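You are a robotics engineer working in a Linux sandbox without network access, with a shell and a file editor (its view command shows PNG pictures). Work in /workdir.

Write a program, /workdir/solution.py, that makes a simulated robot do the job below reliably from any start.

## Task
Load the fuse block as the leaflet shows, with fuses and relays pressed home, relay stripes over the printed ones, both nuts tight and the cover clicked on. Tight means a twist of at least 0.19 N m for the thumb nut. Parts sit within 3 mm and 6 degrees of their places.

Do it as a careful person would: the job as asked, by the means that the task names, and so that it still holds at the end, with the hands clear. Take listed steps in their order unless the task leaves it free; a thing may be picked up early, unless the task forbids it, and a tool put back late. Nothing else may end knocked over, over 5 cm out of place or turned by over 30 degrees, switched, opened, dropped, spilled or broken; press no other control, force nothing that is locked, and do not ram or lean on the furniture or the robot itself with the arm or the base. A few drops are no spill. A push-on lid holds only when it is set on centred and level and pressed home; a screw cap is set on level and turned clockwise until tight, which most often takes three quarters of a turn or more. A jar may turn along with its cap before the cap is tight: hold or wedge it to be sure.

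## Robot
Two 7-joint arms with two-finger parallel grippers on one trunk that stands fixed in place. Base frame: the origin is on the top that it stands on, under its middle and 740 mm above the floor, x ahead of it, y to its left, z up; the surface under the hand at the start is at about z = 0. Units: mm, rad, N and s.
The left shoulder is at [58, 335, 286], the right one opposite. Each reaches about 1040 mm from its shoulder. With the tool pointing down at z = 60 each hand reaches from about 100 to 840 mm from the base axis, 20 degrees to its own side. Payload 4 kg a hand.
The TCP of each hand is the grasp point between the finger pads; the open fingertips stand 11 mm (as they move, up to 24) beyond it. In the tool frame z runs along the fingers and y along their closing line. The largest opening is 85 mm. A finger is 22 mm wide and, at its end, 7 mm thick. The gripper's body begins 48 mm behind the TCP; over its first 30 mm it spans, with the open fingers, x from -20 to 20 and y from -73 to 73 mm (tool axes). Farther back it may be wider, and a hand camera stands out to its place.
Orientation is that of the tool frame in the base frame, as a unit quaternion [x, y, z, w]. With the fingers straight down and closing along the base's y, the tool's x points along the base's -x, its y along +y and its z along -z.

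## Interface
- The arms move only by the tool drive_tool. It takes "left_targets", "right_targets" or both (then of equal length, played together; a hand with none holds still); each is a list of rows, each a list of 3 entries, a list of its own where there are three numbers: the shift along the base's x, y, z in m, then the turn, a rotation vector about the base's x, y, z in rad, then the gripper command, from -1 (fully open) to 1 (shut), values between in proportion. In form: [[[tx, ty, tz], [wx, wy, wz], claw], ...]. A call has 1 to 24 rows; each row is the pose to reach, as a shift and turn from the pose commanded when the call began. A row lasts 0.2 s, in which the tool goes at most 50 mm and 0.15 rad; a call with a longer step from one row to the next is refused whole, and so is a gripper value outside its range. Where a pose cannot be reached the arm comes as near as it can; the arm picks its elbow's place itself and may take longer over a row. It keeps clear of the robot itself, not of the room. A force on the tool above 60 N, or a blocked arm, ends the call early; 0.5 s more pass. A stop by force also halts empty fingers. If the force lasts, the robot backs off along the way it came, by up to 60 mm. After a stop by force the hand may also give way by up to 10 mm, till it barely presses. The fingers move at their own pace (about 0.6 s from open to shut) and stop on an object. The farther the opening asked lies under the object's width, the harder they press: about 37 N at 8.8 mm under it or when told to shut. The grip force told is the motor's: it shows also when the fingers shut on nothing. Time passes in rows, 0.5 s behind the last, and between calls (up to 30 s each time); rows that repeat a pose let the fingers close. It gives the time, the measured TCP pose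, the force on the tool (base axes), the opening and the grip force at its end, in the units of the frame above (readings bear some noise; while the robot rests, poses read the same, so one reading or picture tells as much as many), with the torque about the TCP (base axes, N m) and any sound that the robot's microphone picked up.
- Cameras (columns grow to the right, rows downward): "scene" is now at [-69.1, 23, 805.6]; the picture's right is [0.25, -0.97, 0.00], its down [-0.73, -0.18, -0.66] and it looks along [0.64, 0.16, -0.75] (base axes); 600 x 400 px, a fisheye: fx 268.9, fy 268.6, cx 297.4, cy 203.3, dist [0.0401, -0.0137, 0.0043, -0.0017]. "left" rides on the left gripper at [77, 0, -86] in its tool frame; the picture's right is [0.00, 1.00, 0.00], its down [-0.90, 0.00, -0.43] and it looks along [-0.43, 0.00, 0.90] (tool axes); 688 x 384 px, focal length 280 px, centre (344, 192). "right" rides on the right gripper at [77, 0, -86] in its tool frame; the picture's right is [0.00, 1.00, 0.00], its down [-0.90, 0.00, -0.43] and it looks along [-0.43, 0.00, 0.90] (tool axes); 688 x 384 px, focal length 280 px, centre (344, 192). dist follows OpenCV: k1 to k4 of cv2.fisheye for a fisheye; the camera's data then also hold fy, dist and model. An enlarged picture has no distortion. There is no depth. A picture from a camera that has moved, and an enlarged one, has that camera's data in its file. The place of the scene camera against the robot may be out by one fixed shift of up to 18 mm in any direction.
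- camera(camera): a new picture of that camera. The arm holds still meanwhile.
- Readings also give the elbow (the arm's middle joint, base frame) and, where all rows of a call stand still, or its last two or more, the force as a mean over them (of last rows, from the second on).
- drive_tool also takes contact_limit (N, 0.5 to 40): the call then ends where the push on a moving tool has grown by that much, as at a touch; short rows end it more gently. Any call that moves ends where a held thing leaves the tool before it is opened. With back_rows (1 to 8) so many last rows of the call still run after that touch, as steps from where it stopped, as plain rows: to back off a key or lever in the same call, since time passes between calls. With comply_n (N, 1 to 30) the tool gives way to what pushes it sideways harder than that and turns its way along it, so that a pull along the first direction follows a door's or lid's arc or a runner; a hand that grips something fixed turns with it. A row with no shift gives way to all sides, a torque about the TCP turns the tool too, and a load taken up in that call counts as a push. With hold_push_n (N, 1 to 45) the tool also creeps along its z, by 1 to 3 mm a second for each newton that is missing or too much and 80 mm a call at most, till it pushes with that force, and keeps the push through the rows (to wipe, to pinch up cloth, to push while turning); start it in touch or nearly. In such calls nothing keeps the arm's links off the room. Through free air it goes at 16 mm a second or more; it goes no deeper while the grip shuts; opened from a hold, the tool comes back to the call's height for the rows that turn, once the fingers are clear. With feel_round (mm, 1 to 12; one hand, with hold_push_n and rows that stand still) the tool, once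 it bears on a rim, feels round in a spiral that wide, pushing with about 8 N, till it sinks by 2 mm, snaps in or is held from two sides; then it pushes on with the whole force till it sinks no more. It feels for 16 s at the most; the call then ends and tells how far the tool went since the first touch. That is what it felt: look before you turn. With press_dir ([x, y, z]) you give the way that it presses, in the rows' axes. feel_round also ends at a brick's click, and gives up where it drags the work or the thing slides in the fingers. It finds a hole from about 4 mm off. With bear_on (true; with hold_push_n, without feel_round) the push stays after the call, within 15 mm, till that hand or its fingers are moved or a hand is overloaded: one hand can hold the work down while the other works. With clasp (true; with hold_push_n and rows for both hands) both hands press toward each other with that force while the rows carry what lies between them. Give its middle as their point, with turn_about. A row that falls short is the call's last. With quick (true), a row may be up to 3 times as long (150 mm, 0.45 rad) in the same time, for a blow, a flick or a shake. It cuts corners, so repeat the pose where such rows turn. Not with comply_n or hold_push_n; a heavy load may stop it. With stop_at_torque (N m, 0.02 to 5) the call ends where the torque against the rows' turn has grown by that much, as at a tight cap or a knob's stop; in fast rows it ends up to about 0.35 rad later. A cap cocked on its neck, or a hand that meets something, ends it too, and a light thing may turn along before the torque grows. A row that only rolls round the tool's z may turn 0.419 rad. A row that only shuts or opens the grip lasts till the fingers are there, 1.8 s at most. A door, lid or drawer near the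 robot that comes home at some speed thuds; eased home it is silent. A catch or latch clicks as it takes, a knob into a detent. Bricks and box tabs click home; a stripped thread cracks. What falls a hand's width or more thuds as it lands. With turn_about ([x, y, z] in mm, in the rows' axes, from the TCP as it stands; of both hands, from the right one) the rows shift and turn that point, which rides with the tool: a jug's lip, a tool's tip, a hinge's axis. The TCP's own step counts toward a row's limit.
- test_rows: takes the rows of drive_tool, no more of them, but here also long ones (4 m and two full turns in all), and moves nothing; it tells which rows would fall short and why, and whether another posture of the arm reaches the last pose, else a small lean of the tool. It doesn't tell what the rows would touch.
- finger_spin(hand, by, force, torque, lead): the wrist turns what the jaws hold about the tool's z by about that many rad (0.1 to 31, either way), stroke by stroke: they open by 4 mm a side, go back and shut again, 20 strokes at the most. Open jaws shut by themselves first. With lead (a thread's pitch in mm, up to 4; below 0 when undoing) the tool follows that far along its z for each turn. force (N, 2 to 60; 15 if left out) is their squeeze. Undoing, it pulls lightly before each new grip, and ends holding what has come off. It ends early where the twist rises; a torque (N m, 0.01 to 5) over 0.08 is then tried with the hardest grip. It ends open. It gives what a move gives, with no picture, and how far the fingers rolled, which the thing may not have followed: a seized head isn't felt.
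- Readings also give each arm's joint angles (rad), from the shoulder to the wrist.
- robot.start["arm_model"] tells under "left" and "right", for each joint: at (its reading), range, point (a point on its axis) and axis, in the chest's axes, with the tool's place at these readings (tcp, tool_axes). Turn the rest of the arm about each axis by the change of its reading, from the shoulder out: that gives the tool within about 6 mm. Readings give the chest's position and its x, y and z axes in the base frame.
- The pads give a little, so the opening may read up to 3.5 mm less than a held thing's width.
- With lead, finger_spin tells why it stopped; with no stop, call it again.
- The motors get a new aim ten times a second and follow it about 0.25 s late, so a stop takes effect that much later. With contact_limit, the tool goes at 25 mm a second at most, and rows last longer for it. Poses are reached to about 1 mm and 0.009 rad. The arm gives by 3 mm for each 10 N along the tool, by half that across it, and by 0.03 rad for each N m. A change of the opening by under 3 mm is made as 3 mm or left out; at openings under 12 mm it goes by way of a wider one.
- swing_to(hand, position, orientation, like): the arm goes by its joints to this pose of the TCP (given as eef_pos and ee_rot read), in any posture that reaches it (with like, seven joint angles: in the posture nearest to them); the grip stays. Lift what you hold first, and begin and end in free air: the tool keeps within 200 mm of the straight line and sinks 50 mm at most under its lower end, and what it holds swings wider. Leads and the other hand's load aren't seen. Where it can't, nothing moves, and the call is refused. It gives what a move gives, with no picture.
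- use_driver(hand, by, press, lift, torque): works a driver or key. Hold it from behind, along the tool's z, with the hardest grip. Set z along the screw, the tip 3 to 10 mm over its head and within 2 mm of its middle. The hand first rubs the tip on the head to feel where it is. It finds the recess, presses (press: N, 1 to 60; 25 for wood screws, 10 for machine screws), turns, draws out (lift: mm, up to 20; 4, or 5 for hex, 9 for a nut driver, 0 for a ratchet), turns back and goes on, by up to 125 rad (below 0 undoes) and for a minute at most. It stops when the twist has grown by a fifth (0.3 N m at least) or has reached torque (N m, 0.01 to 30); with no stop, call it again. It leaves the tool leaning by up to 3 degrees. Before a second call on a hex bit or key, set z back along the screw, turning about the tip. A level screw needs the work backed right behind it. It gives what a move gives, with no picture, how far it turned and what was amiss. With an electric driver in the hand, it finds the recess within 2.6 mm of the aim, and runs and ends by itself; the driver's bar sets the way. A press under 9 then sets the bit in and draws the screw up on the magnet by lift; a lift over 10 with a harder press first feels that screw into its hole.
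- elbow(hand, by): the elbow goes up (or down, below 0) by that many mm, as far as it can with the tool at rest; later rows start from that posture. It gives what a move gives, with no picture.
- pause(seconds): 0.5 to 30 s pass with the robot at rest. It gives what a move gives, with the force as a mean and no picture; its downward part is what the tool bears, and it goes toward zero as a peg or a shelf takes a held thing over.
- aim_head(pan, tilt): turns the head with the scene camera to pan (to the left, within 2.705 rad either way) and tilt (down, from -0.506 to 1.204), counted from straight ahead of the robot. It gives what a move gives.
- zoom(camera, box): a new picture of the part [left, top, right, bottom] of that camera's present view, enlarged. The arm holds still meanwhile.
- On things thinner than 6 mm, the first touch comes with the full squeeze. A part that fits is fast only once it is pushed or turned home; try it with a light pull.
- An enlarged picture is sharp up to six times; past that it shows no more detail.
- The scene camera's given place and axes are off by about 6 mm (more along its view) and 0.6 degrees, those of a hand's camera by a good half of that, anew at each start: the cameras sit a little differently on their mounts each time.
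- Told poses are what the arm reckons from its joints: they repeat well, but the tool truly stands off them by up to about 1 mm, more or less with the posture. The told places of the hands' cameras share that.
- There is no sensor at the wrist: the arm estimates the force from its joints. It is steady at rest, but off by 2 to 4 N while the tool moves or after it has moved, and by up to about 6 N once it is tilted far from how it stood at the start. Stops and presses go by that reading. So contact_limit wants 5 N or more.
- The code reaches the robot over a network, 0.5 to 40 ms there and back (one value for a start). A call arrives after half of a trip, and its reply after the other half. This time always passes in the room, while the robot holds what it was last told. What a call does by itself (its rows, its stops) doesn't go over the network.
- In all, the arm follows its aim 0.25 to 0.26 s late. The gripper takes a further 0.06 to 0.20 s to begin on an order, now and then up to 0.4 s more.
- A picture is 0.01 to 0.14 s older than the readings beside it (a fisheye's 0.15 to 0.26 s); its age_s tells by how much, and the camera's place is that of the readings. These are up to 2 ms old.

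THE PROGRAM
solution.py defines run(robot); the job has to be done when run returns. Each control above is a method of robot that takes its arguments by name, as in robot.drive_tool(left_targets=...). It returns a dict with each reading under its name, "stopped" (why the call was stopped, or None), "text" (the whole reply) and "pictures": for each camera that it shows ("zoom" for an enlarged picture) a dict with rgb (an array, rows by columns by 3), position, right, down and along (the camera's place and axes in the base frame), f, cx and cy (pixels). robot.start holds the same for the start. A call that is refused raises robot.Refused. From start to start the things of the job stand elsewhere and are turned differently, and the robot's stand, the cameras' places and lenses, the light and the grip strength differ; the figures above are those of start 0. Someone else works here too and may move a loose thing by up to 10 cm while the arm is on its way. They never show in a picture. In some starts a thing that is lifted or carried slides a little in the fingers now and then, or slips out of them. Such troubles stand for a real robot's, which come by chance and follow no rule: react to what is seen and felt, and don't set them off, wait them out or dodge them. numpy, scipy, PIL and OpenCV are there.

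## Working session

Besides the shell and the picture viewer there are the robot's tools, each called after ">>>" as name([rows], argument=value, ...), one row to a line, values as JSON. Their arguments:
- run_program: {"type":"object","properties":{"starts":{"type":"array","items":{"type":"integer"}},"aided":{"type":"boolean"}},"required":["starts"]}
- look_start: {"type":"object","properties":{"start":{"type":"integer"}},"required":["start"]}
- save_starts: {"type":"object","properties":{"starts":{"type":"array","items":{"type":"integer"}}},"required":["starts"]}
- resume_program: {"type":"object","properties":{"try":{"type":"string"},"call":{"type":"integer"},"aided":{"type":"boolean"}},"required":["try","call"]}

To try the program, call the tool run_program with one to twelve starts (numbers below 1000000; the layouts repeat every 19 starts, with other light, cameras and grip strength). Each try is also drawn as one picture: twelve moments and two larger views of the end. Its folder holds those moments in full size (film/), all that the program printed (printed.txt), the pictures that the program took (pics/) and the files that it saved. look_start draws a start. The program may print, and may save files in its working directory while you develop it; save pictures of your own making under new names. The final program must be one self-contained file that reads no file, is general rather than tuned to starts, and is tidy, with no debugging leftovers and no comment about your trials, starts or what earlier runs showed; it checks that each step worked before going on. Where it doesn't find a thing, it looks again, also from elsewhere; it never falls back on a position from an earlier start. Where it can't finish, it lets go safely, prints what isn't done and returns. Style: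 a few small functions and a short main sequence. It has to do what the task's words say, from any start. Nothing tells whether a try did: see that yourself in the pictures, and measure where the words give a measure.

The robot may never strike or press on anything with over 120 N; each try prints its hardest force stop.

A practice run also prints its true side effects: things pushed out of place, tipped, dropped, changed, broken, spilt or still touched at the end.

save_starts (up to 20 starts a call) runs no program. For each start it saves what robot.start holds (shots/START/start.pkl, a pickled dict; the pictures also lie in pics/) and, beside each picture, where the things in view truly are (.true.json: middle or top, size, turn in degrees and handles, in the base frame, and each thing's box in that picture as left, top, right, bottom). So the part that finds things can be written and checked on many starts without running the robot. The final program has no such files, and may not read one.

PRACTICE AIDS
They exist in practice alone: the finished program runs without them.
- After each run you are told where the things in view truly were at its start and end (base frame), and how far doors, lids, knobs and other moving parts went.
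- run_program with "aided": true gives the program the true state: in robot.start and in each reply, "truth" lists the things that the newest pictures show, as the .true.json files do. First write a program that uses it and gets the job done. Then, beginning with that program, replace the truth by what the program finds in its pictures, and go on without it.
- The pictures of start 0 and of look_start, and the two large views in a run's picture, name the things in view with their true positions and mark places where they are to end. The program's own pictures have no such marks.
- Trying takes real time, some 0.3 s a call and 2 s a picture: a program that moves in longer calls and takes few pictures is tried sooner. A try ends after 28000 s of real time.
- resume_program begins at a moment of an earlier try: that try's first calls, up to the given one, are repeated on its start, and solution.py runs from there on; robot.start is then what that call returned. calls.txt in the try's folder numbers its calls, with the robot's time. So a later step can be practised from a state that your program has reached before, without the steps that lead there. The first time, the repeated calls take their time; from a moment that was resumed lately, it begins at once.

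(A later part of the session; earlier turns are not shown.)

```bash
cd /workdir; cat src/10_geometry* src/20_shapes* src/25_job*
```

```text
"""Load the fuse block as its leaflet shows.

The head camera finds the parts; the hand cameras, calibrated on the block, measure them by
fitting their outlines. Fuses and relays lie on their sides, so one hand picks each up and
passes it to the other, which plugs it in from above. Lengths are in mm; poses are 4 x 4.
"""
from collections import namedtuple
from contextlib import suppress
from itertools import islice, product

import cv2
import numpy as np
from scipy.optimize import least_squares
from scipy.spatial import ConvexHull
from scipy.spatial.distance import cdist
from scipy.spatial.transform import Rotation

DEG = np.pi / 180
X, Y, Z = np.eye(3)


class Trouble(Exception):
    """A step did not work out."""


class Refusal(Trouble):
    """The robot would not make a move."""


# ---------------------------------------------------------------- poses

def shift(x=0.0, y=0.0, z=0.0):
    pose = np.eye(4)
    pose[:3, 3] = x, y, z
    return pose


def turn(vector):
    pose = np.eye(4)
    pose[:3, :3] = cv2.Rodrigues(np.asarray(vector, float))[0]
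    return pose


def frame(origin, z, x):
    """The pose at origin with this z axis and an x axis as near to x as can be."""
    z = unit(z)
    x = unit(x - z * np.dot(x, z))
    pose = shift(*origin)
    pose[:3, :3] = np.column_stack([x, np.cross(z, x), z])
    return pose


def spin(degrees):
    return turn(Z * degrees * DEG)


def inverse(pose):
    return np.linalg.inv(pose)


def place(pose, points):
    return np.asarray(points, float) @ pose[:3, :3].T + pose[:3, 3]


def unit(v):
    v = np.asarray(v, float)
    return v / np.maximum(np.linalg.norm(v, axis=-1, keepdims=True), 1e-9)


def length(v):
    return np.linalg.norm(v, axis=-1)


def heading(angle):
    return np.array([np.cos(angle), np.sin(angle), 0.0])


def bearing(vector):
    return np.arctan2(vector[1], vector[0])


def rotation_between(a, b):
    return Rotation.from_matrix(b[:3, :3] @ a[:3, :3].T).as_rotvec()


def gap(a, b):
    """Distance and angle between two poses."""
    return length(b[:3, 3] - a[:3, 3]), length(rotation_between(a, b))


def nudged(pose, move, rotation=(0, 0, 0)):
    """The pose shifted, and turned about its own origin, in base axes."""
    result = turn(rotation) @ pose
    result[:3, 3] = pose[:3, 3] + move
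    return result


def blend(a, b, share):
    return nudged(a, share * (b[:3, 3] - a[:3, 3]), share * rotation_between(a, b))


# ---------------------------------------------------------------- shapes

class Solid:
    """A convex piece of one colour."""

    def __init__(self, colour, corners):
        self.colour, self.corners = colour, np.array(corners, float)
        self.planes = np.unique(ConvexHull(self.corners).equations.round(4), axis=0)
        self.flat = np.ptp(self.corners[:, 2]) < 0.1
        self.opaque = not self.flat and colour != "clear"

    def shows(self, pose, eye):
        """A flat mark is seen only from above, or from below if it lies on the underside."""
        level = self.corners[0, 2]
        return not self.flat or (place(inverse(pose), eye)[2] - level) * (1 if level > 1 else -1) > 20

    def hides(self, eye, points, margin):
        """Which of the points lie behind it, when it is grown by the margin."""
        rate = (points - eye) @ self.planes[:, :3].T
        share = (margin - self.planes[:, 3] - self.planes[:, :3] @ eye) / np.where(rate == 0, 1e-9, rate)
        enters, leaves = np.where(rate < 0, share, 0).max(1), np.where(rate >= 0, share, 1).min(1)
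        return enters < np.minimum(leaves, 1)


def screens_of(solids, pose):
    """Those solids that hide what lies behind them, each with the pose."""
    return [(solid, pose) for solid in solids if solid.opaque]


def stack(colour, levels, x=0.0, y=0.0):
    """A solid through rectangles, each given as length, width and z."""
    return Solid(colour, [(x + i * a / 2, y + j * b / 2, z)
                          for a, b, z in levels for i, j in product((-1, 1), repeat=2)])


def box(colour, a, b, low, high, x=0.0, y=0.0):
    return stack(colour, [(a, b, low), (a, b, high)], x, y)


def mark(colour, a, b, z, x=0.0, y=0.0):
    return box(colour, a, b, z, z + 0.01, x, y)


def disc(colour, diameter, low, high, x=0.0, y=0.0):
    return Solid(colour, [heading(angle * DEG) * diameter / 2 + (x, y, z)
                          for angle in range(0, 360, 15) for z in (low, high)])


BALL = Solid(None, unit([corner for corner in product((-1, 0, 1), repeat=3) if any(corner)]))
BLADES = [(7, 1.6, 0, 8), (1.6, 7, 8.4, 0), (1.6, 7, -8.4, 0), (1.6, 7, 0, -7.5)]
SLOTS = [(-92 + 20 * i, -31) for i in range(9)]
SOCKETS = [(-90, 30), (-48, 30), (-6, 30)]
STUDS = [(42, 30), (92, 30)]

BLOCK = ([box("grey", 224, 112, 0, 20), box(None, 181.7, 36, 20, 27, -12, -31),
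          mark(None, 224, 112, 20), mark("dark", 9.6, 16.5, 20, 98, -31)]
         + [mark("dark", 9.7, 29.8, 27, *at) for at in SLOTS]
         + [mark(colour, a, b, 20, x + dx, y + dy) for x, y in SOCKETS
            for colour, (a, b, dx, dy) in [("light", (34.2, 34.2, 0, 0)), ("dark", (31.3, 31.3, 0, 0)),
                                           ("light", (28.9, 3.35, 0, 12.8))]
            + [("dark", blade) for blade in BLADES]]
         + [disc("brass", 18, 20, 28, *at) for at in STUDS])


def fuse_solids(colour):
    return ([stack(colour, [(7.6, 27.4, 0), (8.8, 28.6, 1.5), (9.2, 30, 19.5), (9.2, 30, 22)])]
            + [box("metal", 0.8, 8, -12.3, 0, 0, y) for y in (-8, 8)])


RELAY_SOLIDS = ([box("black", 27.7, 27.7, 0.2, 25.9), mark("white", 25, 4, 26, 0, 10.5)]
                + [box("brass", a - 0.5, b - 0.5, -12, 0, x, y) for a, b, x, y in BLADES])
LINK_SOLIDS = [box("purple", 18, 18, 2, 15), box("metal", 68, 18, 0, 2)]
NUT_SOLIDS = [disc("brass", 26, 4, 14)] + [disc("dark", 6.3, z, z + 0.01) for z in (0, 14)]
PULLER_SOLIDS = [box("white", 12, 18, 13, 38), box("white", 8.8, 15.6, 0, 13)]
COVER_SOLIDS = [box("clear", 187, 41, 0, 30)] + [mark("dark", 120, 1.6, 30.4, 0, y) for y in (-14, 14)]


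# ---------------------------------------------------------------- the job

class Kind:
    """A sort of part.

    rests are its axes that may point up while it lies loose, turns the angles at which it fits
    its seat, and tips the level on it down to which the fingers reach when they seat it. If it
    misses its way in, it comes to rest rim mm above its seat; below gate mm it is surely in.
    press is the force that clicks it home.
    """

    def __init__(self, solids, rests, turns, tips, rim, gate, press=0):
        self.solids, self.rests, self.turns = solids, rests, turns
        self.tips, self.rim, self.gate, self.press = tips, rim, gate, press
        self.corners = np.vstack([solid.corners for solid in solids])
        self.middle = solids[0].corners.mean(0)
        self.size = np.ptp(self.corners, axis=0).max()


class Step:
    """A part with its seat on the block. A nut goes on down its thread from there."""

    def __init__(self, name, kind, seat, thread=0):
        self.name, self.kind, self.seat = name, kind, seat
        solids = [Solid(solid.colour, place(seat, solid.corners) - thread * Z) for solid in kind.solids]
        self.showing = [solid for solid in solids if solid.corners[:, 2].max() > 24 and kind is not COVER]


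FUSE_ORDER = ["yellow", "red", "green", "blue", "yellow", "orange", "green", "red", "blue"]
FUSE = {colour: Kind(fuse_solids(colour), (X, Y, Z, -Z), (0, 180), 11, 12, 8.5, 24) for colour in FUSE_ORDER}
RELAY = Kind(RELAY_SOLIDS, (X, Y, Z, -X, -Y, -Z), (0,), 14, 11, 6.3, 26)
LINK = Kind(LINK_SOLIDS, (Z, Y, -Z), (0, 180), 4, 17, 9)
NUT = Kind(NUT_SOLIDS, (Z, X, -Z), (0, 90, 180, 270), 3, 9, 5)
PULLER = Kind(PULLER_SOLIDS, (Z, X, Y), (0, 180), 24, 13, 7)
COVER = Kind(COVER_SOLIDS, (Z,), (0, 180), 12, 7, 4, 30)

STAGES = [
    [Step(f"{colour} fuse {i + 1}", FUSE[colour], shift(*SLOTS[i], 22.5))
     for i, colour in enumerate(FUSE_ORDER)],
    [Step(f"relay {i + 1}", RELAY, shift(*at, 21)) for i, at in enumerate(SOCKETS)],
    [Step("main link", LINK, shift(*np.mean(STUDS, 0), 28))],
    [Step(f"nut {i + 1}", NUT, shift(*at, 36), 6) for i, at in enumerate(STUDS)],
    [Step("fuse puller", PULLER, shift(98, -31, 7))],
    [Step("cover", COVER, shift(-12, -31, 20))],
]
```

```bash
cd /workdir; cat src/30_camera* src/40_fit* src/42_search*
```

```text
# ---------------------------------------------------------------- pictures

TABLE = np.array([103, 125, 104], np.float32)
HUES = {"red": (3, 9, 0.3), "orange": (27, 8.5, 0.56), "brass": (52, 19, 0.38), "yellow": (55, 12, 0.4),
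        "green": (130, 20, 0.31), "blue": (217, 18, 0.25), "purple": (273, 20, 0.22),
        "table": (122, 38, 0.075), "metal": (42, 22, 0.1)}          # hue, its spread, least saturation


def ramp(value, zero, one):
    return np.clip((value - zero) / (one - zero), 0, 1)


def likeness(colour, rgb):
    """How well balanced pixels match a named colour, from 0 to 1."""
    hue, saturation, value = np.moveaxis(cv2.cvtColor(rgb, cv2.COLOR_RGB2HSV), -1, 0)
    if colour in HUES:
        middle, spread, least = HUES[colour]
        match = np.exp(-(((hue - middle + 180) % 360 - 180) / spread) ** 4)
        match *= ramp(saturation, 0.7 * least, 1.3 * least)
        if colour in ("table", "metal"):
            match *= ramp(saturation, 0.42, 0.32)
        if colour == "brass":
            return np.maximum(match, 0.8 * ramp(value, 215, 235) * ramp(saturation, 0.45, 0.35))
        return np.maximum(match, likeness("white", rgb)) if colour == "metal" else match
    if colour in ("light", "dark"):
        return np.log(value + 10) * (1.5 if colour == "light" else -1.5)
    if colour in ("clear", "bare"):
        green = 2 - (rgb[..., 0] + rgb[..., 2]) / (rgb[..., 1] + 1)
        veiled = ramp(green, 0.32, 0.26) * ramp(value, 70, 100)
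        shade = ramp(value, 90, 70) * ramp(np.abs(hue - 105), 42, 32) * ramp(np.abs(saturation - 0.27), 0.16, 0.1)
        table = likeness("table", rgb) * ramp(value, 40, 60)
        return table * veiled if colour == "clear" else np.maximum(table * (1 - veiled), shade)
    plain = ramp(saturation, 0.28, 0.18) * (1 - likeness("table", rgb))
    if colour == "black":
        return np.maximum(plain * ramp(value, 135, 75), ramp(value, 90, 65) * ramp(saturation, 0.45, 0.3))
    return plain * (ramp(value, 110, 190) if colour == "white" else ramp(value, 30, 60))


def white_balance(rgb):
    """Gains that bring the green bench top, the commonest colour, to a set tint."""
    pixels = cv2.blur(rgb, (3, 3)).reshape(-1, 3)[::5] + 1.0
    tints, tint = np.log(pixels[:, ::2] / pixels[:, 1:2]), np.array([-0.18, -0.19])
    for reach in (0.16, 0.1, 0.06, 0.06):
        near = length(tints - tint) < reach
        tint = np.median(tints[near], 0)
    return TABLE / np.median(pixels[near], 0)


class View:
    """One pinhole picture with its camera's pose."""

    def __init__(self, picture, gains=np.ones(3), correction=np.eye(4)):
        self.told = frame(picture["position"], picture["along"], np.array(picture["right"]))
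        self.pose = self.told @ correction
        self.f, self.centre = picture["f"], np.array([picture["cx"], picture["cy"]]) - 0.5
        self.rgb = cv2.GaussianBlur((picture["rgb"] * gains).astype(np.float32), (0, 0), 0.8)
        self.size = np.array(self.rgb.shape[1::-1])

    @property
    def eye(self):
        return self.pose[:3, 3]

    def local(self, points):
        return (np.asarray(points, float) - self.eye) @ self.pose[:3, :3]

    def project(self, points):
        q = self.local(points)
        return q[..., :2] / np.maximum(q[..., 2:], 1.0) * self.f + self.centre

    def inside(self, pixels, margin=0):
        return ((pixels >= margin) & (pixels <= self.size - 1 - margin)).all(-1)


class Grid:
    """A map of the table: rows run along y, columns along x."""

    def __init__(self, low, high, cell):
        self.low, self.cell = np.array(low[:2], float), cell
        self.shape = tuple(np.round((np.array(high[:2]) - self.low) / cell).astype(int)[::-1])

    def points(self, z):
        rows, columns = np.indices(self.shape)
        return np.dstack([self.low[0] + columns * self.cell, self.low[1] + rows * self.cell,
                          np.full(self.shape, float(z))])

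    def point(self, pixel, z=0.0):
        return np.append(self.low + np.asarray(pixel) * self.cell, z)

    def pixels(self, points):
        return (np.asarray(points)[..., :2] - self.low) / self.cell

    def read(self, image, points):
        cells = np.clip(np.round(self.pixels(points)).astype(int), 0, np.array(self.shape[::-1]) - 1)
        return image[cells[..., 1], cells[..., 0]]


def sample(image, pixels):
    return cv2.remap(image, pixels.astype(np.float32), None, cv2.INTER_LINEAR,
                     borderMode=cv2.BORDER_REPLICATE)


# ---------------------------------------------------------------- fitting outlines

def outline(solid, pose, view):
    """The corners of a solid that make its silhouette, in order."""
    corners = place(pose, solid.corners)
    return corners[cv2.convexHull(view.project(corners).astype(np.float32), returnPoints=False)[:, 0]]


def edge_points(solids, pose, view, screens, step):
    """Visible points on the silhouettes: where they are, their outward normals, their solids."""
    points, ahead, owners = [], [], []
    for index, solid in enumerate(solids):
        if not solid.shows(pose, view.eye):
            continue
        ring = outline(solid, pose, view)
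        sides = np.roll(ring, -1, 0) - ring
        counts = np.where(length(sides) > 0.6, np.ceil(length(sides) / step), 0).astype(int)
        which = np.repeat(np.arange(len(ring)), counts)
        share = (np.arange(len(which)) - (np.cumsum(counts) - counts)[which] + 1) / (counts[which] + 1)
        points.append(ring[which] + share[:, None] * sides[which])
        ahead.append(points[-1] + 0.1 * unit(sides[which]))
        owners.append(np.full(len(which), index))
    points, ahead, owners = (np.concatenate(each) for each in (points, ahead, owners))
    seen = view.inside(view.project(points), 6)
    blockers = [(s, pose, -0.2) for s in solids if s.opaque]
    for solid, where, margin in blockers + [(s, where, 0.8) for s, where in screens]:
        back = inverse(where)
        seen &= ~solid.hides(place(back, view.eye), place(back, points), margin)
    along = unit(view.project(ahead) - view.project(points))
    return points[seen], (along[:, ::-1] * (1, -1))[seen], owners[seen]


def edge_offsets(view, pixels, normals, colours, reach):
    """How far out along each normal the best edge lies, and whether there is one."""
    steps = np.arange(-round(reach) - 2, round(reach) + 2.1, 0.5)
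    profiles = sample(view.rgb, pixels[:, None] + normals[:, None] * steps[:, None])
    contrast = length(profiles[:, 2:] - profiles[:, :-2]) / (length(profiles[:, 1:-1]) + 60)
    score = contrast[:, 3:-3] * np.exp(-0.5 * (steps[4:-4] / reach) ** 2)
    for colour in set(colours) - {None}:
        rows = colours == colour
        match = likeness(colour, profiles[rows])
        score[rows] *= np.clip(0.2 + 2 * (match[:, :-8] - match[:, 8:]), 0.02, 1)
    rows, best = np.arange(len(pixels)), score.argmax(1) + 3
    before, peak, after = (contrast[rows, best + k] for k in (-2, 0, 2))
    fine = np.clip(0.5 * (before - after) / np.minimum(before - 2 * peak + after, -1e-6), -1, 1)
    return steps[best + 1] + fine, score.max(1) > 0.008


def fit(solids, guess, views, spread, axes=None, screens=(), step=2.0):
    """Moves the solids till their outlines lie on the pictures' edges.

    spread is how far off the guess may be: three lengths along and three angles (degrees) round
    the axes. Screens are solids, with poses, that hide it. Gives the pose and the share of the
    outline that was found. A seventh unknown is the halo, in pixels, round the first solid.
    """
    axes = shift(*guess[:3, 3]) if axes is None else axes
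    spread, change, pose = np.append(np.array(spread) * (1, 1, 1, DEG, DEG, DEG), 1.0), np.zeros(7), guess
    colours = np.array([solid.colour for solid in solids], object)
    for share in (2, 1.5, 1, 0.6, 0.3, 0, 0):
        rows, misses, count = [np.zeros((0, 7))], [np.zeros(0)], 1
        for view in views:
            points, normals, owners = edge_points(solids, pose, view, screens, step)
            if not len(points):
                continue
            q = view.local(points)
            reach = 2.5 + share * spread[:3].max() * view.f / q[:, 2].mean()
            offsets, found = edge_offsets(view, view.project(points), normals, colours[owners], reach)
            slope = np.column_stack([normals, -(normals * q[:, :2]).sum(1) / q[:, 2]]) * view.f / q[:, 2:]
            slope = slope @ view.pose[:3, :3].T @ axes[:3, :3]
            lever = place(inverse(axes), points)
            rows.append(np.column_stack([slope, np.cross(lever, slope), owners == 0])[found] / (0.2 * reach))
            misses.append((offsets - change[6] * (owners == 0))[found] / (0.2 * reach))
            count += len(points)
        rows, misses = np.concatenate(rows), np.concatenate(misses)
        change += robust_step(rows, misses, change, spread)
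        pose = axes @ shift(*change[:3]) @ turn(change[3:6]) @ inverse(axes) @ guess
    fit.halo = change[6]  #dev
    return pose, (np.abs(misses) < 2.5).sum() / count


def robust_step(rows, misses, change, spread):
    """Least squares that gives little weight to stray edges and keeps near the guess."""
    step = np.zeros_like(change)
    for tolerance in (4, 2, 1, 1, 1):
        weights = 0.2 / (1 + ((misses - rows @ step) / tolerance) ** 2) ** 2
        step = np.linalg.solve(rows.T * weights @ rows + np.diag(spread ** -2.0),
                               rows.T * weights @ misses - change / spread ** 2)
    return step


def calibrate(sightings):
    """The camera's error on its mount, from views of the block and its pose as fitted in each."""
    corners = place(shift(z=20), BLOCK[0].corners * (0.7, 0.7, 0))
    seen = [(view.told, view.local(place(pose, corners))) for view, pose in sightings]
    first = sightings[0][1]

    def unpack(values):
        return shift(*values[:3]) @ turn(values[3:6] / 200), shift(*values[6:8]) @ turn(Z * values[8])

    def misses(values):
        error, block = unpack(values)
        apart = [place(told @ error, points) - place(block, corners) for told, points in seen]
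        return np.append(apart, values[:6] / 10)

    start = np.append(np.zeros(6), [*first[:2, 3], bearing(first[:, 0])])
    return unpack(least_squares(misses, start, loss="soft_l1").x)


# ---------------------------------------------------------------- searching top views

Match = namedtuple("Match", "score share pose")


class TopView:
    """Pictures from one eye, laid out on a map of a level."""

    def __init__(self, views, grid, z):
        self.grid, self.z, self.eye = grid, z, views[0].eye
        self.rgb, self.seen = np.zeros(grid.shape + (3,), np.float32), np.zeros(grid.shape, bool)
        for view in views:
            pixels = view.project(grid.points(z))
            new = view.inside(pixels) & ~self.seen
            self.rgb[new], self.seen = sample(view.rgb, pixels)[new], self.seen | new
        bare = np.dstack([likeness("bare", self.rgb) + 1e-3] * 3)
        self.rgb *= TABLE * self.blur(bare + 0.004, 70) / self.blur(bare * self.rgb + 0.004 * TABLE, 70)
        self.layers = {}

    def blur(self, image, width):
        return cv2.blur(image.astype(np.float32), (int(width / self.grid.cell) | 1,) * 2)

    def hide(self, cells):
        self.seen, self.layers = self.seen & ~cells, {}

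    def layer(self, colour):
        """How much each cell looks like the colour, from -0.5 to 0.5."""
        if colour not in self.layers:
            match = likeness(colour, self.rgb)
            if colour in ("light", "dark"):
                match = np.clip(match - self.blur(match, 9), -0.5, 0.5) + 0.5
            self.layers[colour] = ((match - 0.5) * self.seen).astype(np.float32)
        return self.layers[colour]

    def shadow(self, solid, pose):
        """The polygon of cells that a solid covers."""
        rays = place(pose, solid.corners) - self.eye
        cells = self.grid.pixels(self.eye + rays * (self.z - self.eye[2]) / rays[:, 2:])
        return cv2.convexHull(cells.astype(np.float32))[:, 0]

    def stencils(self, solids, pose):
        """Masks of the cells that each colour would cover, and the cell of their corner."""
        solids = [s for s in solids if s.colour and s.shows(pose, self.eye)]
        solids.sort(key=lambda s: (s.flat, -length(place(pose, s.corners.mean(0)) - self.eye)))
        shadows = [self.shadow(solid, pose) for solid in solids]
        low, high = np.floor(np.vstack(shadows).min(0)) - 4, np.ceil(np.vstack(shadows).max(0)) + 5
        labels = np.zeros((high - low).astype(int)[::-1], np.uint8)
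        colours = ["table"] + sorted({solid.colour for solid in solids})
        for solid, shadow in zip(solids, shadows):
            paint(labels, shadow - low, colours.index(solid.colour))
        masks = {colour: (labels == i).astype(np.float32) for i, colour in enumerate(colours)}
        masks["table"] *= 0.3 * cv2.dilate(1 - masks["table"], np.ones((7, 7)))
        return masks, low

    def search(self, solids, poses, reach):
        """Slides each pose to where the colours match best. Gives the matches, best first."""
        found, cells = [], int(reach / self.grid.cell)
        for pose in poses:
            masks, low = self.stencils(solids, pose)
            size = np.array(masks["table"].shape[::-1]) + 2 * cells
            scores = sum(cv2.matchTemplate(window(self.layer(colour), low - cells, size), mask, cv2.TM_CCORR)
                         for colour, mask in masks.items())
            _, best, _, where = cv2.minMaxLoc(scores)
            share = 2 * best / sum(mask.sum() for mask in masks.values())
            found.append(Match(best * self.grid.cell ** 2, share,
                               shift(*(np.array(where) - cells) * self.grid.cell) @ pose))
        return sorted(found, key=lambda match: -match.score)


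def paint(image, polygon, value):
    cv2.fillConvexPoly(image, np.round(polygon * 16).astype(np.int32), value, shift=4)


def window(image, corner, size):
    move = np.array([[1, 0, -corner[0]], [0, 1, -corner[1]]], float)
    return cv2.warpAffine(image, move, tuple(size.tolist()), flags=cv2.INTER_NEAREST)


def square(point, half, cell=1.0):
    return Grid(point - half, point + half, cell)


def resting(solids, up, point, degrees):
    """The pose with this axis up, lying on the point's level, the body's middle over the point."""
    pose = spin(degrees) @ inverse(frame(np.zeros(3), up, np.roll(up, 1)))
    lowest = min(place(pose, solid.corners)[:, 2].min() for solid in solids)
    return shift(*point - place(pose, solids[0].corners.mean(0)) * (1, 1, 0) - lowest * Z) @ pose
```

```bash
cd /workdir; cat src/50_arm*
```

```text
# ---------------------------------------------------------------- arms

CAMERA = frame((77, 0, -86), (-0.43, 0, 0.903), Y)    # in the tool frame
PICTURE, FOCAL = np.array([688.0, 384.0]), 280.0
WRIST = 310.0                                         # from the wrist joint to the TCP
ARM_GAP = 24.0                                        # what the robot keeps free round an arm
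CRUISE = 105.0                                        # a height above all that stands on the table


def fingertip(opening):
    """How far the fingertips stand beyond the TCP."""
    return np.sqrt(57.15 ** 2 - (opening / 2 - 4.9) ** 2) - 32.6


def finger_solids(opening):
    """The two fingers, in the tool frame."""
    half, tip = opening / 2, fingertip(opening)
    levels = [(11, 7, 0), (11, 15, 12), (13, 22, 40), (19, 40, 70)]
    return [Solid(None, [(i * x, side * (half + y), tip - back) for x, outer, back in part
                         for i in (-1, 1) for y in (1.5, outer)])
            for side in (-1, 1) for part in (levels[:3], levels[2:])]


def hand_balls(opening):
    """Balls (x, y, z, radius) that fill the hand, in the tool frame."""
    half, tip = opening / 2, fingertip(opening)
    links = [(0, side * y, z, r) for side in (1, -1) for y, z, r in (
        (half + 3, tip - 8, 5), (half + 8, tip - 42, 14), (half * 0.7 + 26, tip - 56, 14),
        (half * 0.3 + 46, -62, 15))]
    body = [(0, 0, z, r) for z, r in ((-72, 30), (-105, 42), (-150, 44), (-200, 46), (-255, 48))]
    fittings = [(83, 0, -98, 23), (-43, 0, -108, 26), (60, 25, -162, 27), (60, -25, -162, 27)]
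    return np.array(links + body + fittings, float)


def balls(points, radius):
    return np.column_stack([points, np.full(len(points), float(radius))])


def moved(pose, spheres):
    return np.column_stack([place(pose, spheres[:, :3]), spheres[:, 3]])


def separation(some, others):
    return (cdist(some[:, :3], others[:, :3]) - some[:, 3:] - others[:, 3]).min()


def lowest(spheres):
    return (spheres[:, 2] - spheres[:, 3]).min()


MAST_FOOT = np.array([(0, 0, 20, 52), (0, 0, 65, 42), (50, 0, 103, 31), (10, 0, 100, 34), (-40, 0, 100, 34)])
MAST = np.vstack([MAST_FOOT, balls(np.linspace((0, 0, 120), (-90, 0, 720), 20), 25), (-80, 0, 790, 100)])


class Kinematics:
    """Forward and inverse kinematics of one arm, from the robot's own arm model."""

    def __init__(self, start, name):
        model = start["arm_model"][name]
        chest = frame(start["chest position"], start["chest axes"][2], np.array(start["chest axes"][0]))
        self.zero, self.range = np.array(model["at"]), np.array(model["range"])
        self.points = place(chest, model["point"])
        self.axes = unit(np.array(model["axis"]) @ chest[:3, :3].T)
        self.tool = chest @ frame(model["tcp"], model["tool_axes"][2], np.array(model["tool_axes"][0]))
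        self.foot = self.points[0] * (1, 1, 0)
        self.shoulder = self.foot + Z * self.points[1, 2]

    def forward(self, joints):
        """The tool's pose, and each joint's point and axis."""
        chain, points, axes = np.eye(4), [], []
        for point, axis, angle in zip(self.points, self.axes, joints - self.zero):
            points.append(chain[:3, :3] @ point + chain[:3, 3])
            axes.append(chain[:3, :3] @ axis)
            link = turn(axis * angle)
            link[:3, 3] = point - link[:3, :3] @ point
            chain = chain @ link
        return chain @ self.tool, np.array(points), np.array(axes)

    def solve(self, pose):
        """Joint angles for a tool pose with the elbow up, or None."""
        out = pose[:3, 3] - WRIST * pose[:3, 2] - self.shoulder
        if not 250 < length(out) < 722:
            return None
        joints, free = np.array([self.axes[0, 2] * bearing(out), 0.5, 0, 1.7, 0, 1, 0]), [0, 1, 3, 4, 5, 6]
        for _ in range(30):
            tool, points, axes = self.forward(joints)
            error = np.append((pose[:3, 3] - tool[:3, 3]) / 300, rotation_between(tool, pose))
            if np.abs(error).max() < 5e-4:
                return self.within_range(joints)
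            jacobian = np.vstack([np.cross(axes, tool[:3, 3] - points).T / 300, axes.T])[:, free]
            step = jacobian.T @ np.linalg.solve(jacobian @ jacobian.T + 1e-3 * np.eye(6), error)
            joints[free] += step * min(1, 0.6 / np.abs(step).max())
        return None

    def within_range(self, joints):
        if joints[5] < 0:
            joints = joints * (1, 1, 1, 1, 1, -1, 1) + (0, 0, 0, 0, np.pi, 0, np.pi)
        joints = (joints + np.pi) % (2 * np.pi) - np.pi
        fits = (joints > self.range[:, 0] + 0.04).all() and (joints < self.range[:, 1] - 0.04).all()
        return joints if fits and joints[3] > 0 and joints[5] > 0.15 else None

    def body(self, joints, hand):
        """Balls that fill the column, the limbs and the hand."""
        tool, points, _ = self.forward(joints)
        column = balls(np.linspace(self.foot, self.shoulder, 9), 48)
        limbs = balls(np.vstack(np.linspace(points[[1, 3]], points[[3, 5]], 8)), 55)
        return column, limbs, moved(tool, hand)


class Hand:
    """Drives one hand along lines and takes its pictures."""

    def __init__(self, robot, name, readings):
        self.robot, self.name, self.readings = robot, name, readings
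        self.aim, self.width, self.correction, self.clicks = self.pose, 85.0, np.eye(4), 0
        self.gains = white_balance(robot.start["pictures"][name]["rgb"])

    def reading(self, key):
        return np.array(self.readings[f"{self.name}_{key}"], float)

    @property
    def pose(self):
        return shift(*self.reading("eef_pos")) @ turn(Rotation.from_quat(self.reading("ee_rot")).as_rotvec())

    @property
    def opening(self):
        return float(self.reading("opening"))

    def fingers(self):
        return [(solid, self.pose) for solid in finger_solids(self.opening)]

    def call(self, control, **arguments):
        try:
            reply = getattr(self.robot, control)(**arguments)
        except self.robot.Refused as refusal:
            raise Refusal(str(refusal)) from refusal
        self.readings.update(reply)
        self.clicks += any("heard" in line and ("snap" in line or "click" in line)
                           for line in reply["text"].splitlines())
        note_call(self, control, reply)  #dev
        return reply

    def play(self, poses, **options):
        """Runs through the poses, a row each. Gives the reply of the last call."""
        claw = float(np.clip(1 - self.width / 42.5, -1, 1))
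        for first in range(0, len(poses), 24):
            part = poses[first:first + 24]
            rows = [[((pose - self.aim)[:3, 3] / 1000).round(5).tolist(),
                     rotation_between(self.aim, pose).tolist(), claw] for pose in part]
            reply = self.call("drive_tool", **{self.name + "_targets": rows}, **options)
            distance, angle = gap(part[-1], self.pose)
            if reply["stopped"] or distance > 35 or angle > 0.08:
                self.aim = self.pose
                if reply["stopped"] and not options:
                    raise Trouble(reply["stopped"])
                break
            unloaded = length(self.reading("ft_force")) < 6 and gap(self.aim, part[-1])[0] > 12
            self.aim = blend(part[-1], self.pose, 0.3 if unloaded else 0)
        return reply

    def line(self, target, step=30.0, swing=0.12, rest=0, **options):
        """A straight move, in rows of at most step mm and swing rad."""
        distance, angle = gap(self.aim, target)
        count = int(max(distance / step, angle / swing)) + 1
        poses = [blend(self.aim, target, (i + 1) / count) for i in range(count)]
        return self.play(poses + [target] * rest, **options)

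    def swing(self, pose, joints):
        reply = self.call("swing_to", hand=self.name, position=pose[:3, 3].tolist(), like=joints.tolist(),
                          orientation=Rotation.from_matrix(pose[:3, :3]).as_quat().tolist())
        self.aim = self.pose if reply["stopped"] or gap(pose, self.pose)[0] > 3 else pose
        if reply["stopped"]:
            raise Trouble(reply["stopped"])

    def push(self, force, rows=2, **options):
        """Pushes along the fingers for so many rows."""
        self.play([self.aim] * rows, hold_push_n=force, **options)
        self.aim = self.pose

    def grip(self, width):
        """Sets the fingers and gives the opening that they come to."""
        self.width = min(width, 85.0)
        self.play([self.aim] * 3)
        return self.opening

    def look(self, point, span):
        """An enlarged picture about the point, some span mm high."""
        q = place(inverse(self.pose @ CAMERA), point)
        half = PICTURE / 2 / np.clip(PICTURE[1] * q[2] / FOCAL / span, 1.0, 6.0)
        middle = np.clip(PICTURE / 2 + FOCAL * q[:2] / q[2], half, PICTURE - half)
        reply = self.call("zoom", camera=self.name, box=np.append(middle - half, middle + half).tolist())
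        return View(reply["pictures"]["zoom"], self.gains, self.correction)


class Arm(Hand):
    """A hand that also finds clear ways over the bench."""

    def __init__(self, robot, name, readings):
        super().__init__(robot, name, readings)
        self.kinematics, self.side = Kinematics(robot.start, name), 1 if name == "left" else -1
        self.other, self.room, self.wall, self.load = None, MAST, np.inf, np.zeros((0, 4))
        self.parking = frame((300, self.side * 560, 320), -Z, heading(-0.5 * self.side))
        self.parked = self.kinematics.solve(self.parking)

    @property
    def joints(self):
        return self.reading("joint angles")

    @property
    def shape(self):
        return np.vstack([hand_balls(self.opening), self.load])

    def clearance(self, joints, shape, rival):
        """The least gap to the room, to its own column and to the other arm in the rival posture."""
        column, limbs, hand = self.kinematics.body(joints, shape)
        *its_arm, its_hand = self.other.kinematics.body(rival, hand_balls(self.other.opening))
        own = np.vstack([limbs, hand])
        return min(separation(own, self.room), separation(hand, column) - 14, separation(hand, its_hand),
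                   separation(own, np.vstack(its_arm)) - ARM_GAP, separation(limbs, its_hand) - ARM_GAP,
                   self.wall - (own[:, 0] + own[:, 3]).max())

    def posture(self, pose, shape, rival=None):
        """Joint angles for the pose, or None if it is out of reach or in the way of something."""
        joints = self.kinematics.solve(pose)
        rival = self.other.parked if rival is None else rival
        return joints if joints is not None and self.clearance(joints, shape, rival) > 4 else None

    def reaches(self, pose, shape):
        """Whether it can come down to the pose from above."""
        return all(self.posture(each, shape) is not None for each in (pose, raised(pose, shape)))

    def route(self, goal):
        """Joint angles that lead from here to the goal's, high over the table and clear of all."""
        shape, ends, rival = self.shape, np.array([self.joints, goal]), self.other.joints
        least = min(20, *(self.clearance(joints, shape, rival) - 2 for joints in ends))
        floor = min(CRUISE, *(lowest(self.kinematics.body(joints, shape)[2]) for joints in ends)) - 15

        def clear(joints):
            return (lowest(self.kinematics.body(joints, shape)[2]) > floor
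                    and self.clearance(joints, shape, rival) > least)

        for between in detours(ends):
            if all(self.kinematics.within_range(joints) is not None and clear(joints) for joints in between):
                stops = [ends[0], *between, goal]
                if all(clear(joints) for joints in joint_path(stops, 0.05)):
                    return joint_path(stops, np.array([1, 1, 1.5, 1, 1.5, 1.5, 7]))
        raise Trouble("no clear way")

    def travel(self, pose):
        """Goes to the pose: straight up, on by the joints, and straight down."""
        goal = self.kinematics.solve(raised(pose, self.shape))
        if goal is None:
            raise Trouble("out of reach")
        if lowest(moved(self.pose, self.shape)) < CRUISE - 8:
            self.line(raised(self.aim, self.shape), step=20)
        for joints in self.route(goal):
            try:
                self.swing(self.kinematics.forward(joints)[0], joints)
            except Refusal:
                note("swing refused")  #dev
                for between in joint_path([self.joints, joints], 0.2):
                    self.line(self.kinematics.forward(between)[0])
        self.line(pose)
        if gap(self.pose, pose)[0] > 6:
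            raise Trouble("the arm fell short")

    def park(self):
        if gap(self.pose, self.parking)[0] > 10:
            self.travel(self.parking)

    def viewpoint(self, target, distance, slants=(5, 20, 35), side=None):
        """A pose from which the camera sees the target: near to this posture, or from that side."""
        for slant in slants:
            options = []
            for azimuth in np.arange(0, 360, 30) * DEG:
                back = heading(azimuth) * np.sin(slant * DEG) + Z * np.cos(slant * DEG)
                pose = frame(target + distance * back, -back, np.cross(heading(azimuth), Z)) @ inverse(CAMERA)
                joints = self.posture(pose, self.shape)
                if joints is not None:
                    cost = length(joints - self.joints) if side is None else -np.cos(azimuth - side)
                    options.append((cost, azimuth, pose))
            if options:
                return min(options)[2]
        return None


def raised(pose, shape, height=CRUISE):
    """The pose, lifted till all of the hand is at that height at least."""
    return shift(z=max(0.0, height - lowest(moved(pose, shape)))) @ pose


def detours(ends):
    """Postures to go by between two ends: none, then higher ones, then ever farther ones at random."""
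    yield []
    chance = np.random.default_rng(0)
    for size in np.linspace(0.15, 0.8, 200):
        up = size * np.array([0, -1, 0, 0, 0, 1, 0])
        aside = chance.normal(size=7) * (1, 0.5, 0, 1, 0, 0.5, 0) * (size - 0.15) * 2
        near = ends + up + aside
        yield from (near[:1], near[1:], near)


def joint_path(stops, step):
    """Postures along the stops, without the first, at most a step apart."""
    return np.vstack([np.linspace(a, b, int(np.abs((b - a) / step).max()) + 2)[1:]
                      for a, b in zip(stops, stops[1:])])
```

```bash
cd /workdir; cat src/60_bench*
```

```text
# ---------------------------------------------------------------- the bench

BENCH_MAP = Grid((-60, -620), (720, 620), 1.5)
LEAFLET_SLOPE = heading(0) * np.cos(55 * DEG) + Z * np.sin(55 * DEG)
PERCHES = (9, 22)                                     # levels of a part stuck in a rack, or lying on one
Sighting = namedtuple("Sighting", "pose top level sure")


class Bench:
    """The robot, and what it knows of the bench."""

    def __init__(self, robot):
        readings = dict(robot.start)
        self.robot, self.arms = robot, [Arm(robot, name, readings) for name in ("left", "right")]
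        self.arms[0].other, self.arms[1].other = self.arms[::-1]
        self.gains, self.offset = white_balance(robot.start["pictures"]["scene"]["rgb"]), np.zeros(3)
        self.block, self.seated, self.placed, self.blocked = None, [], {}, []
        self.off_limits = self.top = self.space = self.answers = None
        robot.aim_head(pan=0, tilt=1.1)
        picture = robot.camera(camera="scene")["pictures"]["scene"]
        self.boxes = [fisheye_box(picture, list(product((-20, 300, 660), sides, [0])))
                      for sides in ((-30, 600), (-600, 30))]

    def parts(self, but=None):
        """The solids of the parts on the block, in its frame."""
        return [solid for step in self.placed if step is not but for solid in step.showing]

    def loaded(self, but=None):
        return screens_of(self.parts(but), self.block)

    def park(self):
        for arm in self.arms:
            with suppress(Trouble):
                arm.park()
        for arm in self.arms:
            arm.park()

    def survey(self):
        """Maps the table with the head camera. Gives the block as that camera sees it."""
        self.park()
        pictures = [self.robot.zoom(camera="scene", box=each)["pictures"]["zoom"] for each in self.boxes]
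        views = [View({**each, "position": each["position"] + self.offset}, self.gains) for each in pictures]
        if not self.placed:
            self.find_furniture(views)
        seen = self.find_block(views)
        self.block = levelled(seen)
        self.top = self.top_view(views, BENCH_MAP, self.loaded())
        bare = (self.top.blur(self.top.layer("bare"), 7) > 0.1).astype(np.uint8)
        self.space, self.answers = cv2.distanceTransform(bare, cv2.DIST_L2, 3) * BENCH_MAP.cell, {}
        note_survey(self, views)  #dev
        return seen

    def find_block(self, views):
        solids = BLOCK + self.parts()
        if self.block is not None:
            pose, quality = self.search_block(solids, views, self.block, 110, range(-12, 13, 4))
            note("find", quality)  #dev
            if quality > 0.45:
                return pose
        pose, quality = self.search_block(solids, views, shift(320), 420, range(0, 360, 5))
        if quality < 0.35:
            raise Trouble("the block is not in sight")
        return pose

    def search_block(self, solids, views, guess, reach, angles, screens=()):
        """The block's pose and the quality of its fit."""
        top = self.top_view(views, square(guess[:3, 3], reach + 140, 2.0), screens, level=20)
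        best = top.search(solids, [guess @ spin(angle) for angle in angles], reach)[0].pose
        return fit_block(solids, views, best, screens, np.zeros(3), 8)

    def find_furniture(self, views):
        """Finds the green table, the wall behind it, and the white leaflets that lean back from it."""
        self.off_limits = np.zeros(BENCH_MAP.shape, bool)
        top = self.top_view(views, BENCH_MAP, [] if self.block is None else [(BLOCK[0], self.block)])
        x = BENCH_MAP.points(0)[..., 0]
        green = opened(top.blur(top.layer("table"), 5) > 0.1, (13, 13))
        wall = np.percentile((green * x).max(1), 90) - 6
        leaflets = opened(np.maximum.accumulate((top.layer("white") > 0.2) & (x > wall - 280), 1), (41, 1))
        table = np.zeros(BENCH_MAP.shape, np.uint8)
        paint(table, cv2.convexHull(np.argwhere(green)[:, ::-1].astype(np.float32))[:, 0], 1)
        table[[0, -1]] = table[:, 0] = 0
        self.off_limits = (table == 0) | (top.blur(leaflets, 6) > 0.01) | (x > wall - 40)
        feet = [BENCH_MAP.point((leaflets[row].argmax(), row)) for row in range(0, len(x), 8) if leaflets[row].any()]
        sheets = [foot + up * LEAFLET_SLOPE for foot in feet if foot[0] < wall - 20 for up in range(0, 310, 12)]
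        for arm in self.arms:
            arm.room, arm.wall = np.vstack([MAST, balls(np.reshape(sheets, (-1, 3)), 3)]), wall

    def top_view(self, views, grid, screens=(), level=6):
        """A top view in which the robot, the screens and all that is off limits are blanked out."""
        top = TopView(views, grid, level)
        blank = BENCH_MAP.read(self.off_limits, grid.points(0)).astype(np.uint8)
        for solid, pose in screens:
            paint(blank, top.shadow(solid, pose), 1)
        bodies = [arm.kinematics.body(arm.joints, arm.shape) for arm in self.arms]
        for *centre, radius in np.vstack([MAST_FOOT, *(body[0] for body in bodies),
                                          *(body[1] + (0, 0, 0, 14) for body in bodies)]):
            if centre[2] < top.eye[2] - 3 * radius:
                paint(blank, top.shadow(BALL, shift(*centre) @ np.diag([radius] * 3 + [1])), 1)
        top.hide(blank > 0)
        return top

    def calibrate(self):
        """Finds each camera's error on its mount, from the block."""
        seen = self.survey()
        blocks = []
        for arm in self.arms:
            middle, sightings = place(self.block, (0, 0, 20)), []
            for angle, slant in ((-115, 25), (0, 25), (115, 25), (60, 5), (-60, 5), (180, 15)):
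                side = bearing(middle - arm.kinematics.foot) + angle * DEG
                spot = arm.viewpoint(middle, 250, (slant, 40), side)
                if spot is not None and len(sightings) < 4:
                    arm.travel(spot)
                    view = arm.look(middle, 190)
                    pose, quality = self.search_block(BLOCK, [view], self.block, 45, (-3, 0, 3), arm.fingers())
                    note("calibration view", arm.name, quality)  #dev
                    sightings += [(view, pose)] * int(quality > 0.6)
            if len(sightings) < 3:
                raise Trouble("the hand cameras could not be calibrated")
            arm.correction, block = calibrate(sightings)
            blocks.append(block[:3, 3])
            arm.park()
        self.offset += np.mean(blocks, 0) - seen[:3, 3]
        self.block[:3, 3] = np.mean(blocks, 0)
        note("calibrated", blocks, self.offset)  #dev


def fisheye_box(picture, points):
    """The part of the head camera's picture that holds these points."""
    q = View(picture).local(points)
    pixels = unit(q[:, :2]) * np.arctan2(length(q[:, :2]), q[:, 2])[:, None] * picture["f"]
    return (np.append(pixels.min(0), pixels.max(0)) + (picture["cx"], picture["cy"]) * 2).tolist()


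def opened(mask, size):
    """The mask without its parts that are smaller than so many rows and columns."""
    return cv2.morphologyEx(mask.astype(np.uint8), cv2.MORPH_OPEN, np.ones(size)) > 0


def levelled(pose):
    return shift(*pose[:2, 3]) @ turn(Z * bearing(pose[:, 0]))


def fit_block(solids, views, guess, screens, about, depth=3):
    axes = shift(*place(guess, about))
    pose, _ = fit(solids, guess, views, (3, 3, depth, 0.5, 0.5, 1.5), axes, screens, step=4)
    return fit(solids, pose, views, (1, 1, depth / 3, 0.3, 0.3, 0.4), axes, screens, step=4)


# ---------------------------------------------------------------- finding loose parts

def lying(kind, point, fineness):
    """The poses in which a part may lie at the point, turned by so many mm at its rim."""
    angles = np.arange(0, 360, 2 * fineness / kind.size / DEG)
    return [resting(kind.solids, up, point, angle) for up in kind.rests for angle in angles]


def spots(kind, top):
    """Where the top view may show a part of this kind, likeliest first."""
    colour, clear = top.layer(kind.solids[0].colour) + 0.5 * top.seen, 0.5 + top.blur(top.layer("table") > 0, 60)
    response = (top.blur(colour, kind.size / 5 + 6) - top.blur(colour, 3 * kind.size)) * clear
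    found = []
    for _ in range(16):
        _, peak, _, cell = cv2.minMaxLoc(response)
        if peak < 0.22:
            break
        cv2.circle(response, cell, int(0.8 * kind.size / top.grid.cell), 0, -1)
        match = top.search(kind.solids, lying(kind, top.grid.point(cell), 9), 0.35 * kind.size)[0]
        point = place(match.pose, kind.middle) * (1, 1, 0)
        if (match.share > 0.1 or peak > 0.5) and all(length(point - other) > 15 for _, other in found):
            found.append((match.score * clear[cell[::-1]], point))
    found.sort(key=lambda each: -each[0])
    note("spots", *["%d@%d,%d" % (m[0], *m[1][:2]) for m in found[:8]])  #dev
    return [point for _, point in found[:7]]


def look_at(bench, point, distance, span, slant=5):
    """Brings the best placed hand camera over the point. Gives the arm and its view."""
    for arm in sorted(bench.arms, key=lambda arm: abs(length(point - arm.kinematics.foot) - 380)):
        spot = arm.viewpoint(point, distance, (slant, 20, 35))
        if spot is not None:
            with suppress(Trouble):
                arm.other.park()
                arm.width = 85
                arm.travel(spot)
                return arm, arm.look(point, span)
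    return None, None


def recognise(kind, view, top, point):
    """The part's best match on the point's level, and the quality of its fit."""
    spread = (1.5, 1.5, 3, 2, 2, 200 / kind.size) if point[2] else (1.5, 1.5, 0.3, 0.5, 0.5, 200 / kind.size)
    matches, fits = top.search(kind.solids, lying(kind, point, 3.5), 15 + kind.size / 4), []
    for up in kind.rests:
        for match in [each for each in matches if upward(each.pose) @ up > 0][:2]:
            if match.score >= min(0.75 * matches[0].score, matches[0].score):
                pose, quality = fit(kind.solids, match.pose, [view], spread)
                fits.append((top.search(kind.solids, [pose], 0)[0], quality))
    return max(fits, key=lambda each: each[0].score * each[1])


def examine(bench, kind, point, slant):
    """Looks closely for a part near the point, on the table or up on something. Gives the sighting, or None."""
    arm, view = look_at(bench, point, 210 + kind.size / 2, 100 + kind.size, slant)
    if arm is None:
        return None
    top = bench.top_view([view], square(point, 70 + kind.size / 2), arm.fingers() + bench.loaded())
    match, quality = recognise(kind, view, top, point)
    level, middle = 0, place(match.pose, kind.middle)
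    if top.grid.read(top.blur(top.layer("table") > 0, 1.8 * kind.size), middle) < 0.35:
        for height in PERCHES:
            other, its = recognise(kind, view, top, middle + (view.eye - middle) * height / view.eye[2]
                                   - middle[2] * (1 - height / view.eye[2]) * Z)
            if its * other.share > quality * match.share:
                match, quality, level = other, its, height
    note_fit("examine", kind, match.pose, view, quality, match.score, match.share, level)  #dev
    sure = quality > (0.78 if kind is NUT else 0.5) and match.share > (0.1 if quality > 0.8 else 0.55)
    return Sighting(match.pose, top, level, sure) if sure or quality > 0.5 and match.share > 0.35 else None


def searches(bench, kind):
    """Top views to search, each with the slant for close looks: the head's, then the hands' as they sweep.

    A slanting look escapes glare, and it alone tells which way up a nut lies.
    """
    slant = 25 if kind is NUT else 5
    yield from ((bench.top, slant), (bench.top, 30))
    points = [np.array([x, y, 0]) for x in (170, 420) for y in (-460, -230, 0, 230, 460)]
    seen = bench.top.blur(bench.top.seen | bench.off_limits, 200)
    for slant, point in product((slant, 35), sorted(points, key=lambda point: BENCH_MAP.read(seen, point))):
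        arm, view = look_at(bench, point, 330, 450, slant)
        if arm is not None:
            yield bench.top_view([view], square(point, 260, 1.5), arm.fingers() + bench.loaded()), slant


def sightings(bench, kind):
    """The loose parts of a kind, as they are found; doubtful ones come last."""
    tried, found, doubtful = [], [], []
    for top, slant in searches(bench, kind):
        for point in spots(kind, top):
            if all(length(point - other) > 15 for other in found + [at for at, how in tried if how == slant]):
                tried.append((point, slant))
                sighting = examine(bench, kind, point, slant)
                if sighting and not sighting.sure:
                    doubtful.append(sighting)
                elif sighting and all(length(sighting.pose[:2, 3] - other[:2]) > 15 for other in found):
                    found += [point, sighting.pose[:3, 3] * (1, 1, 0)]
                    yield sighting
    yield from doubtful
```

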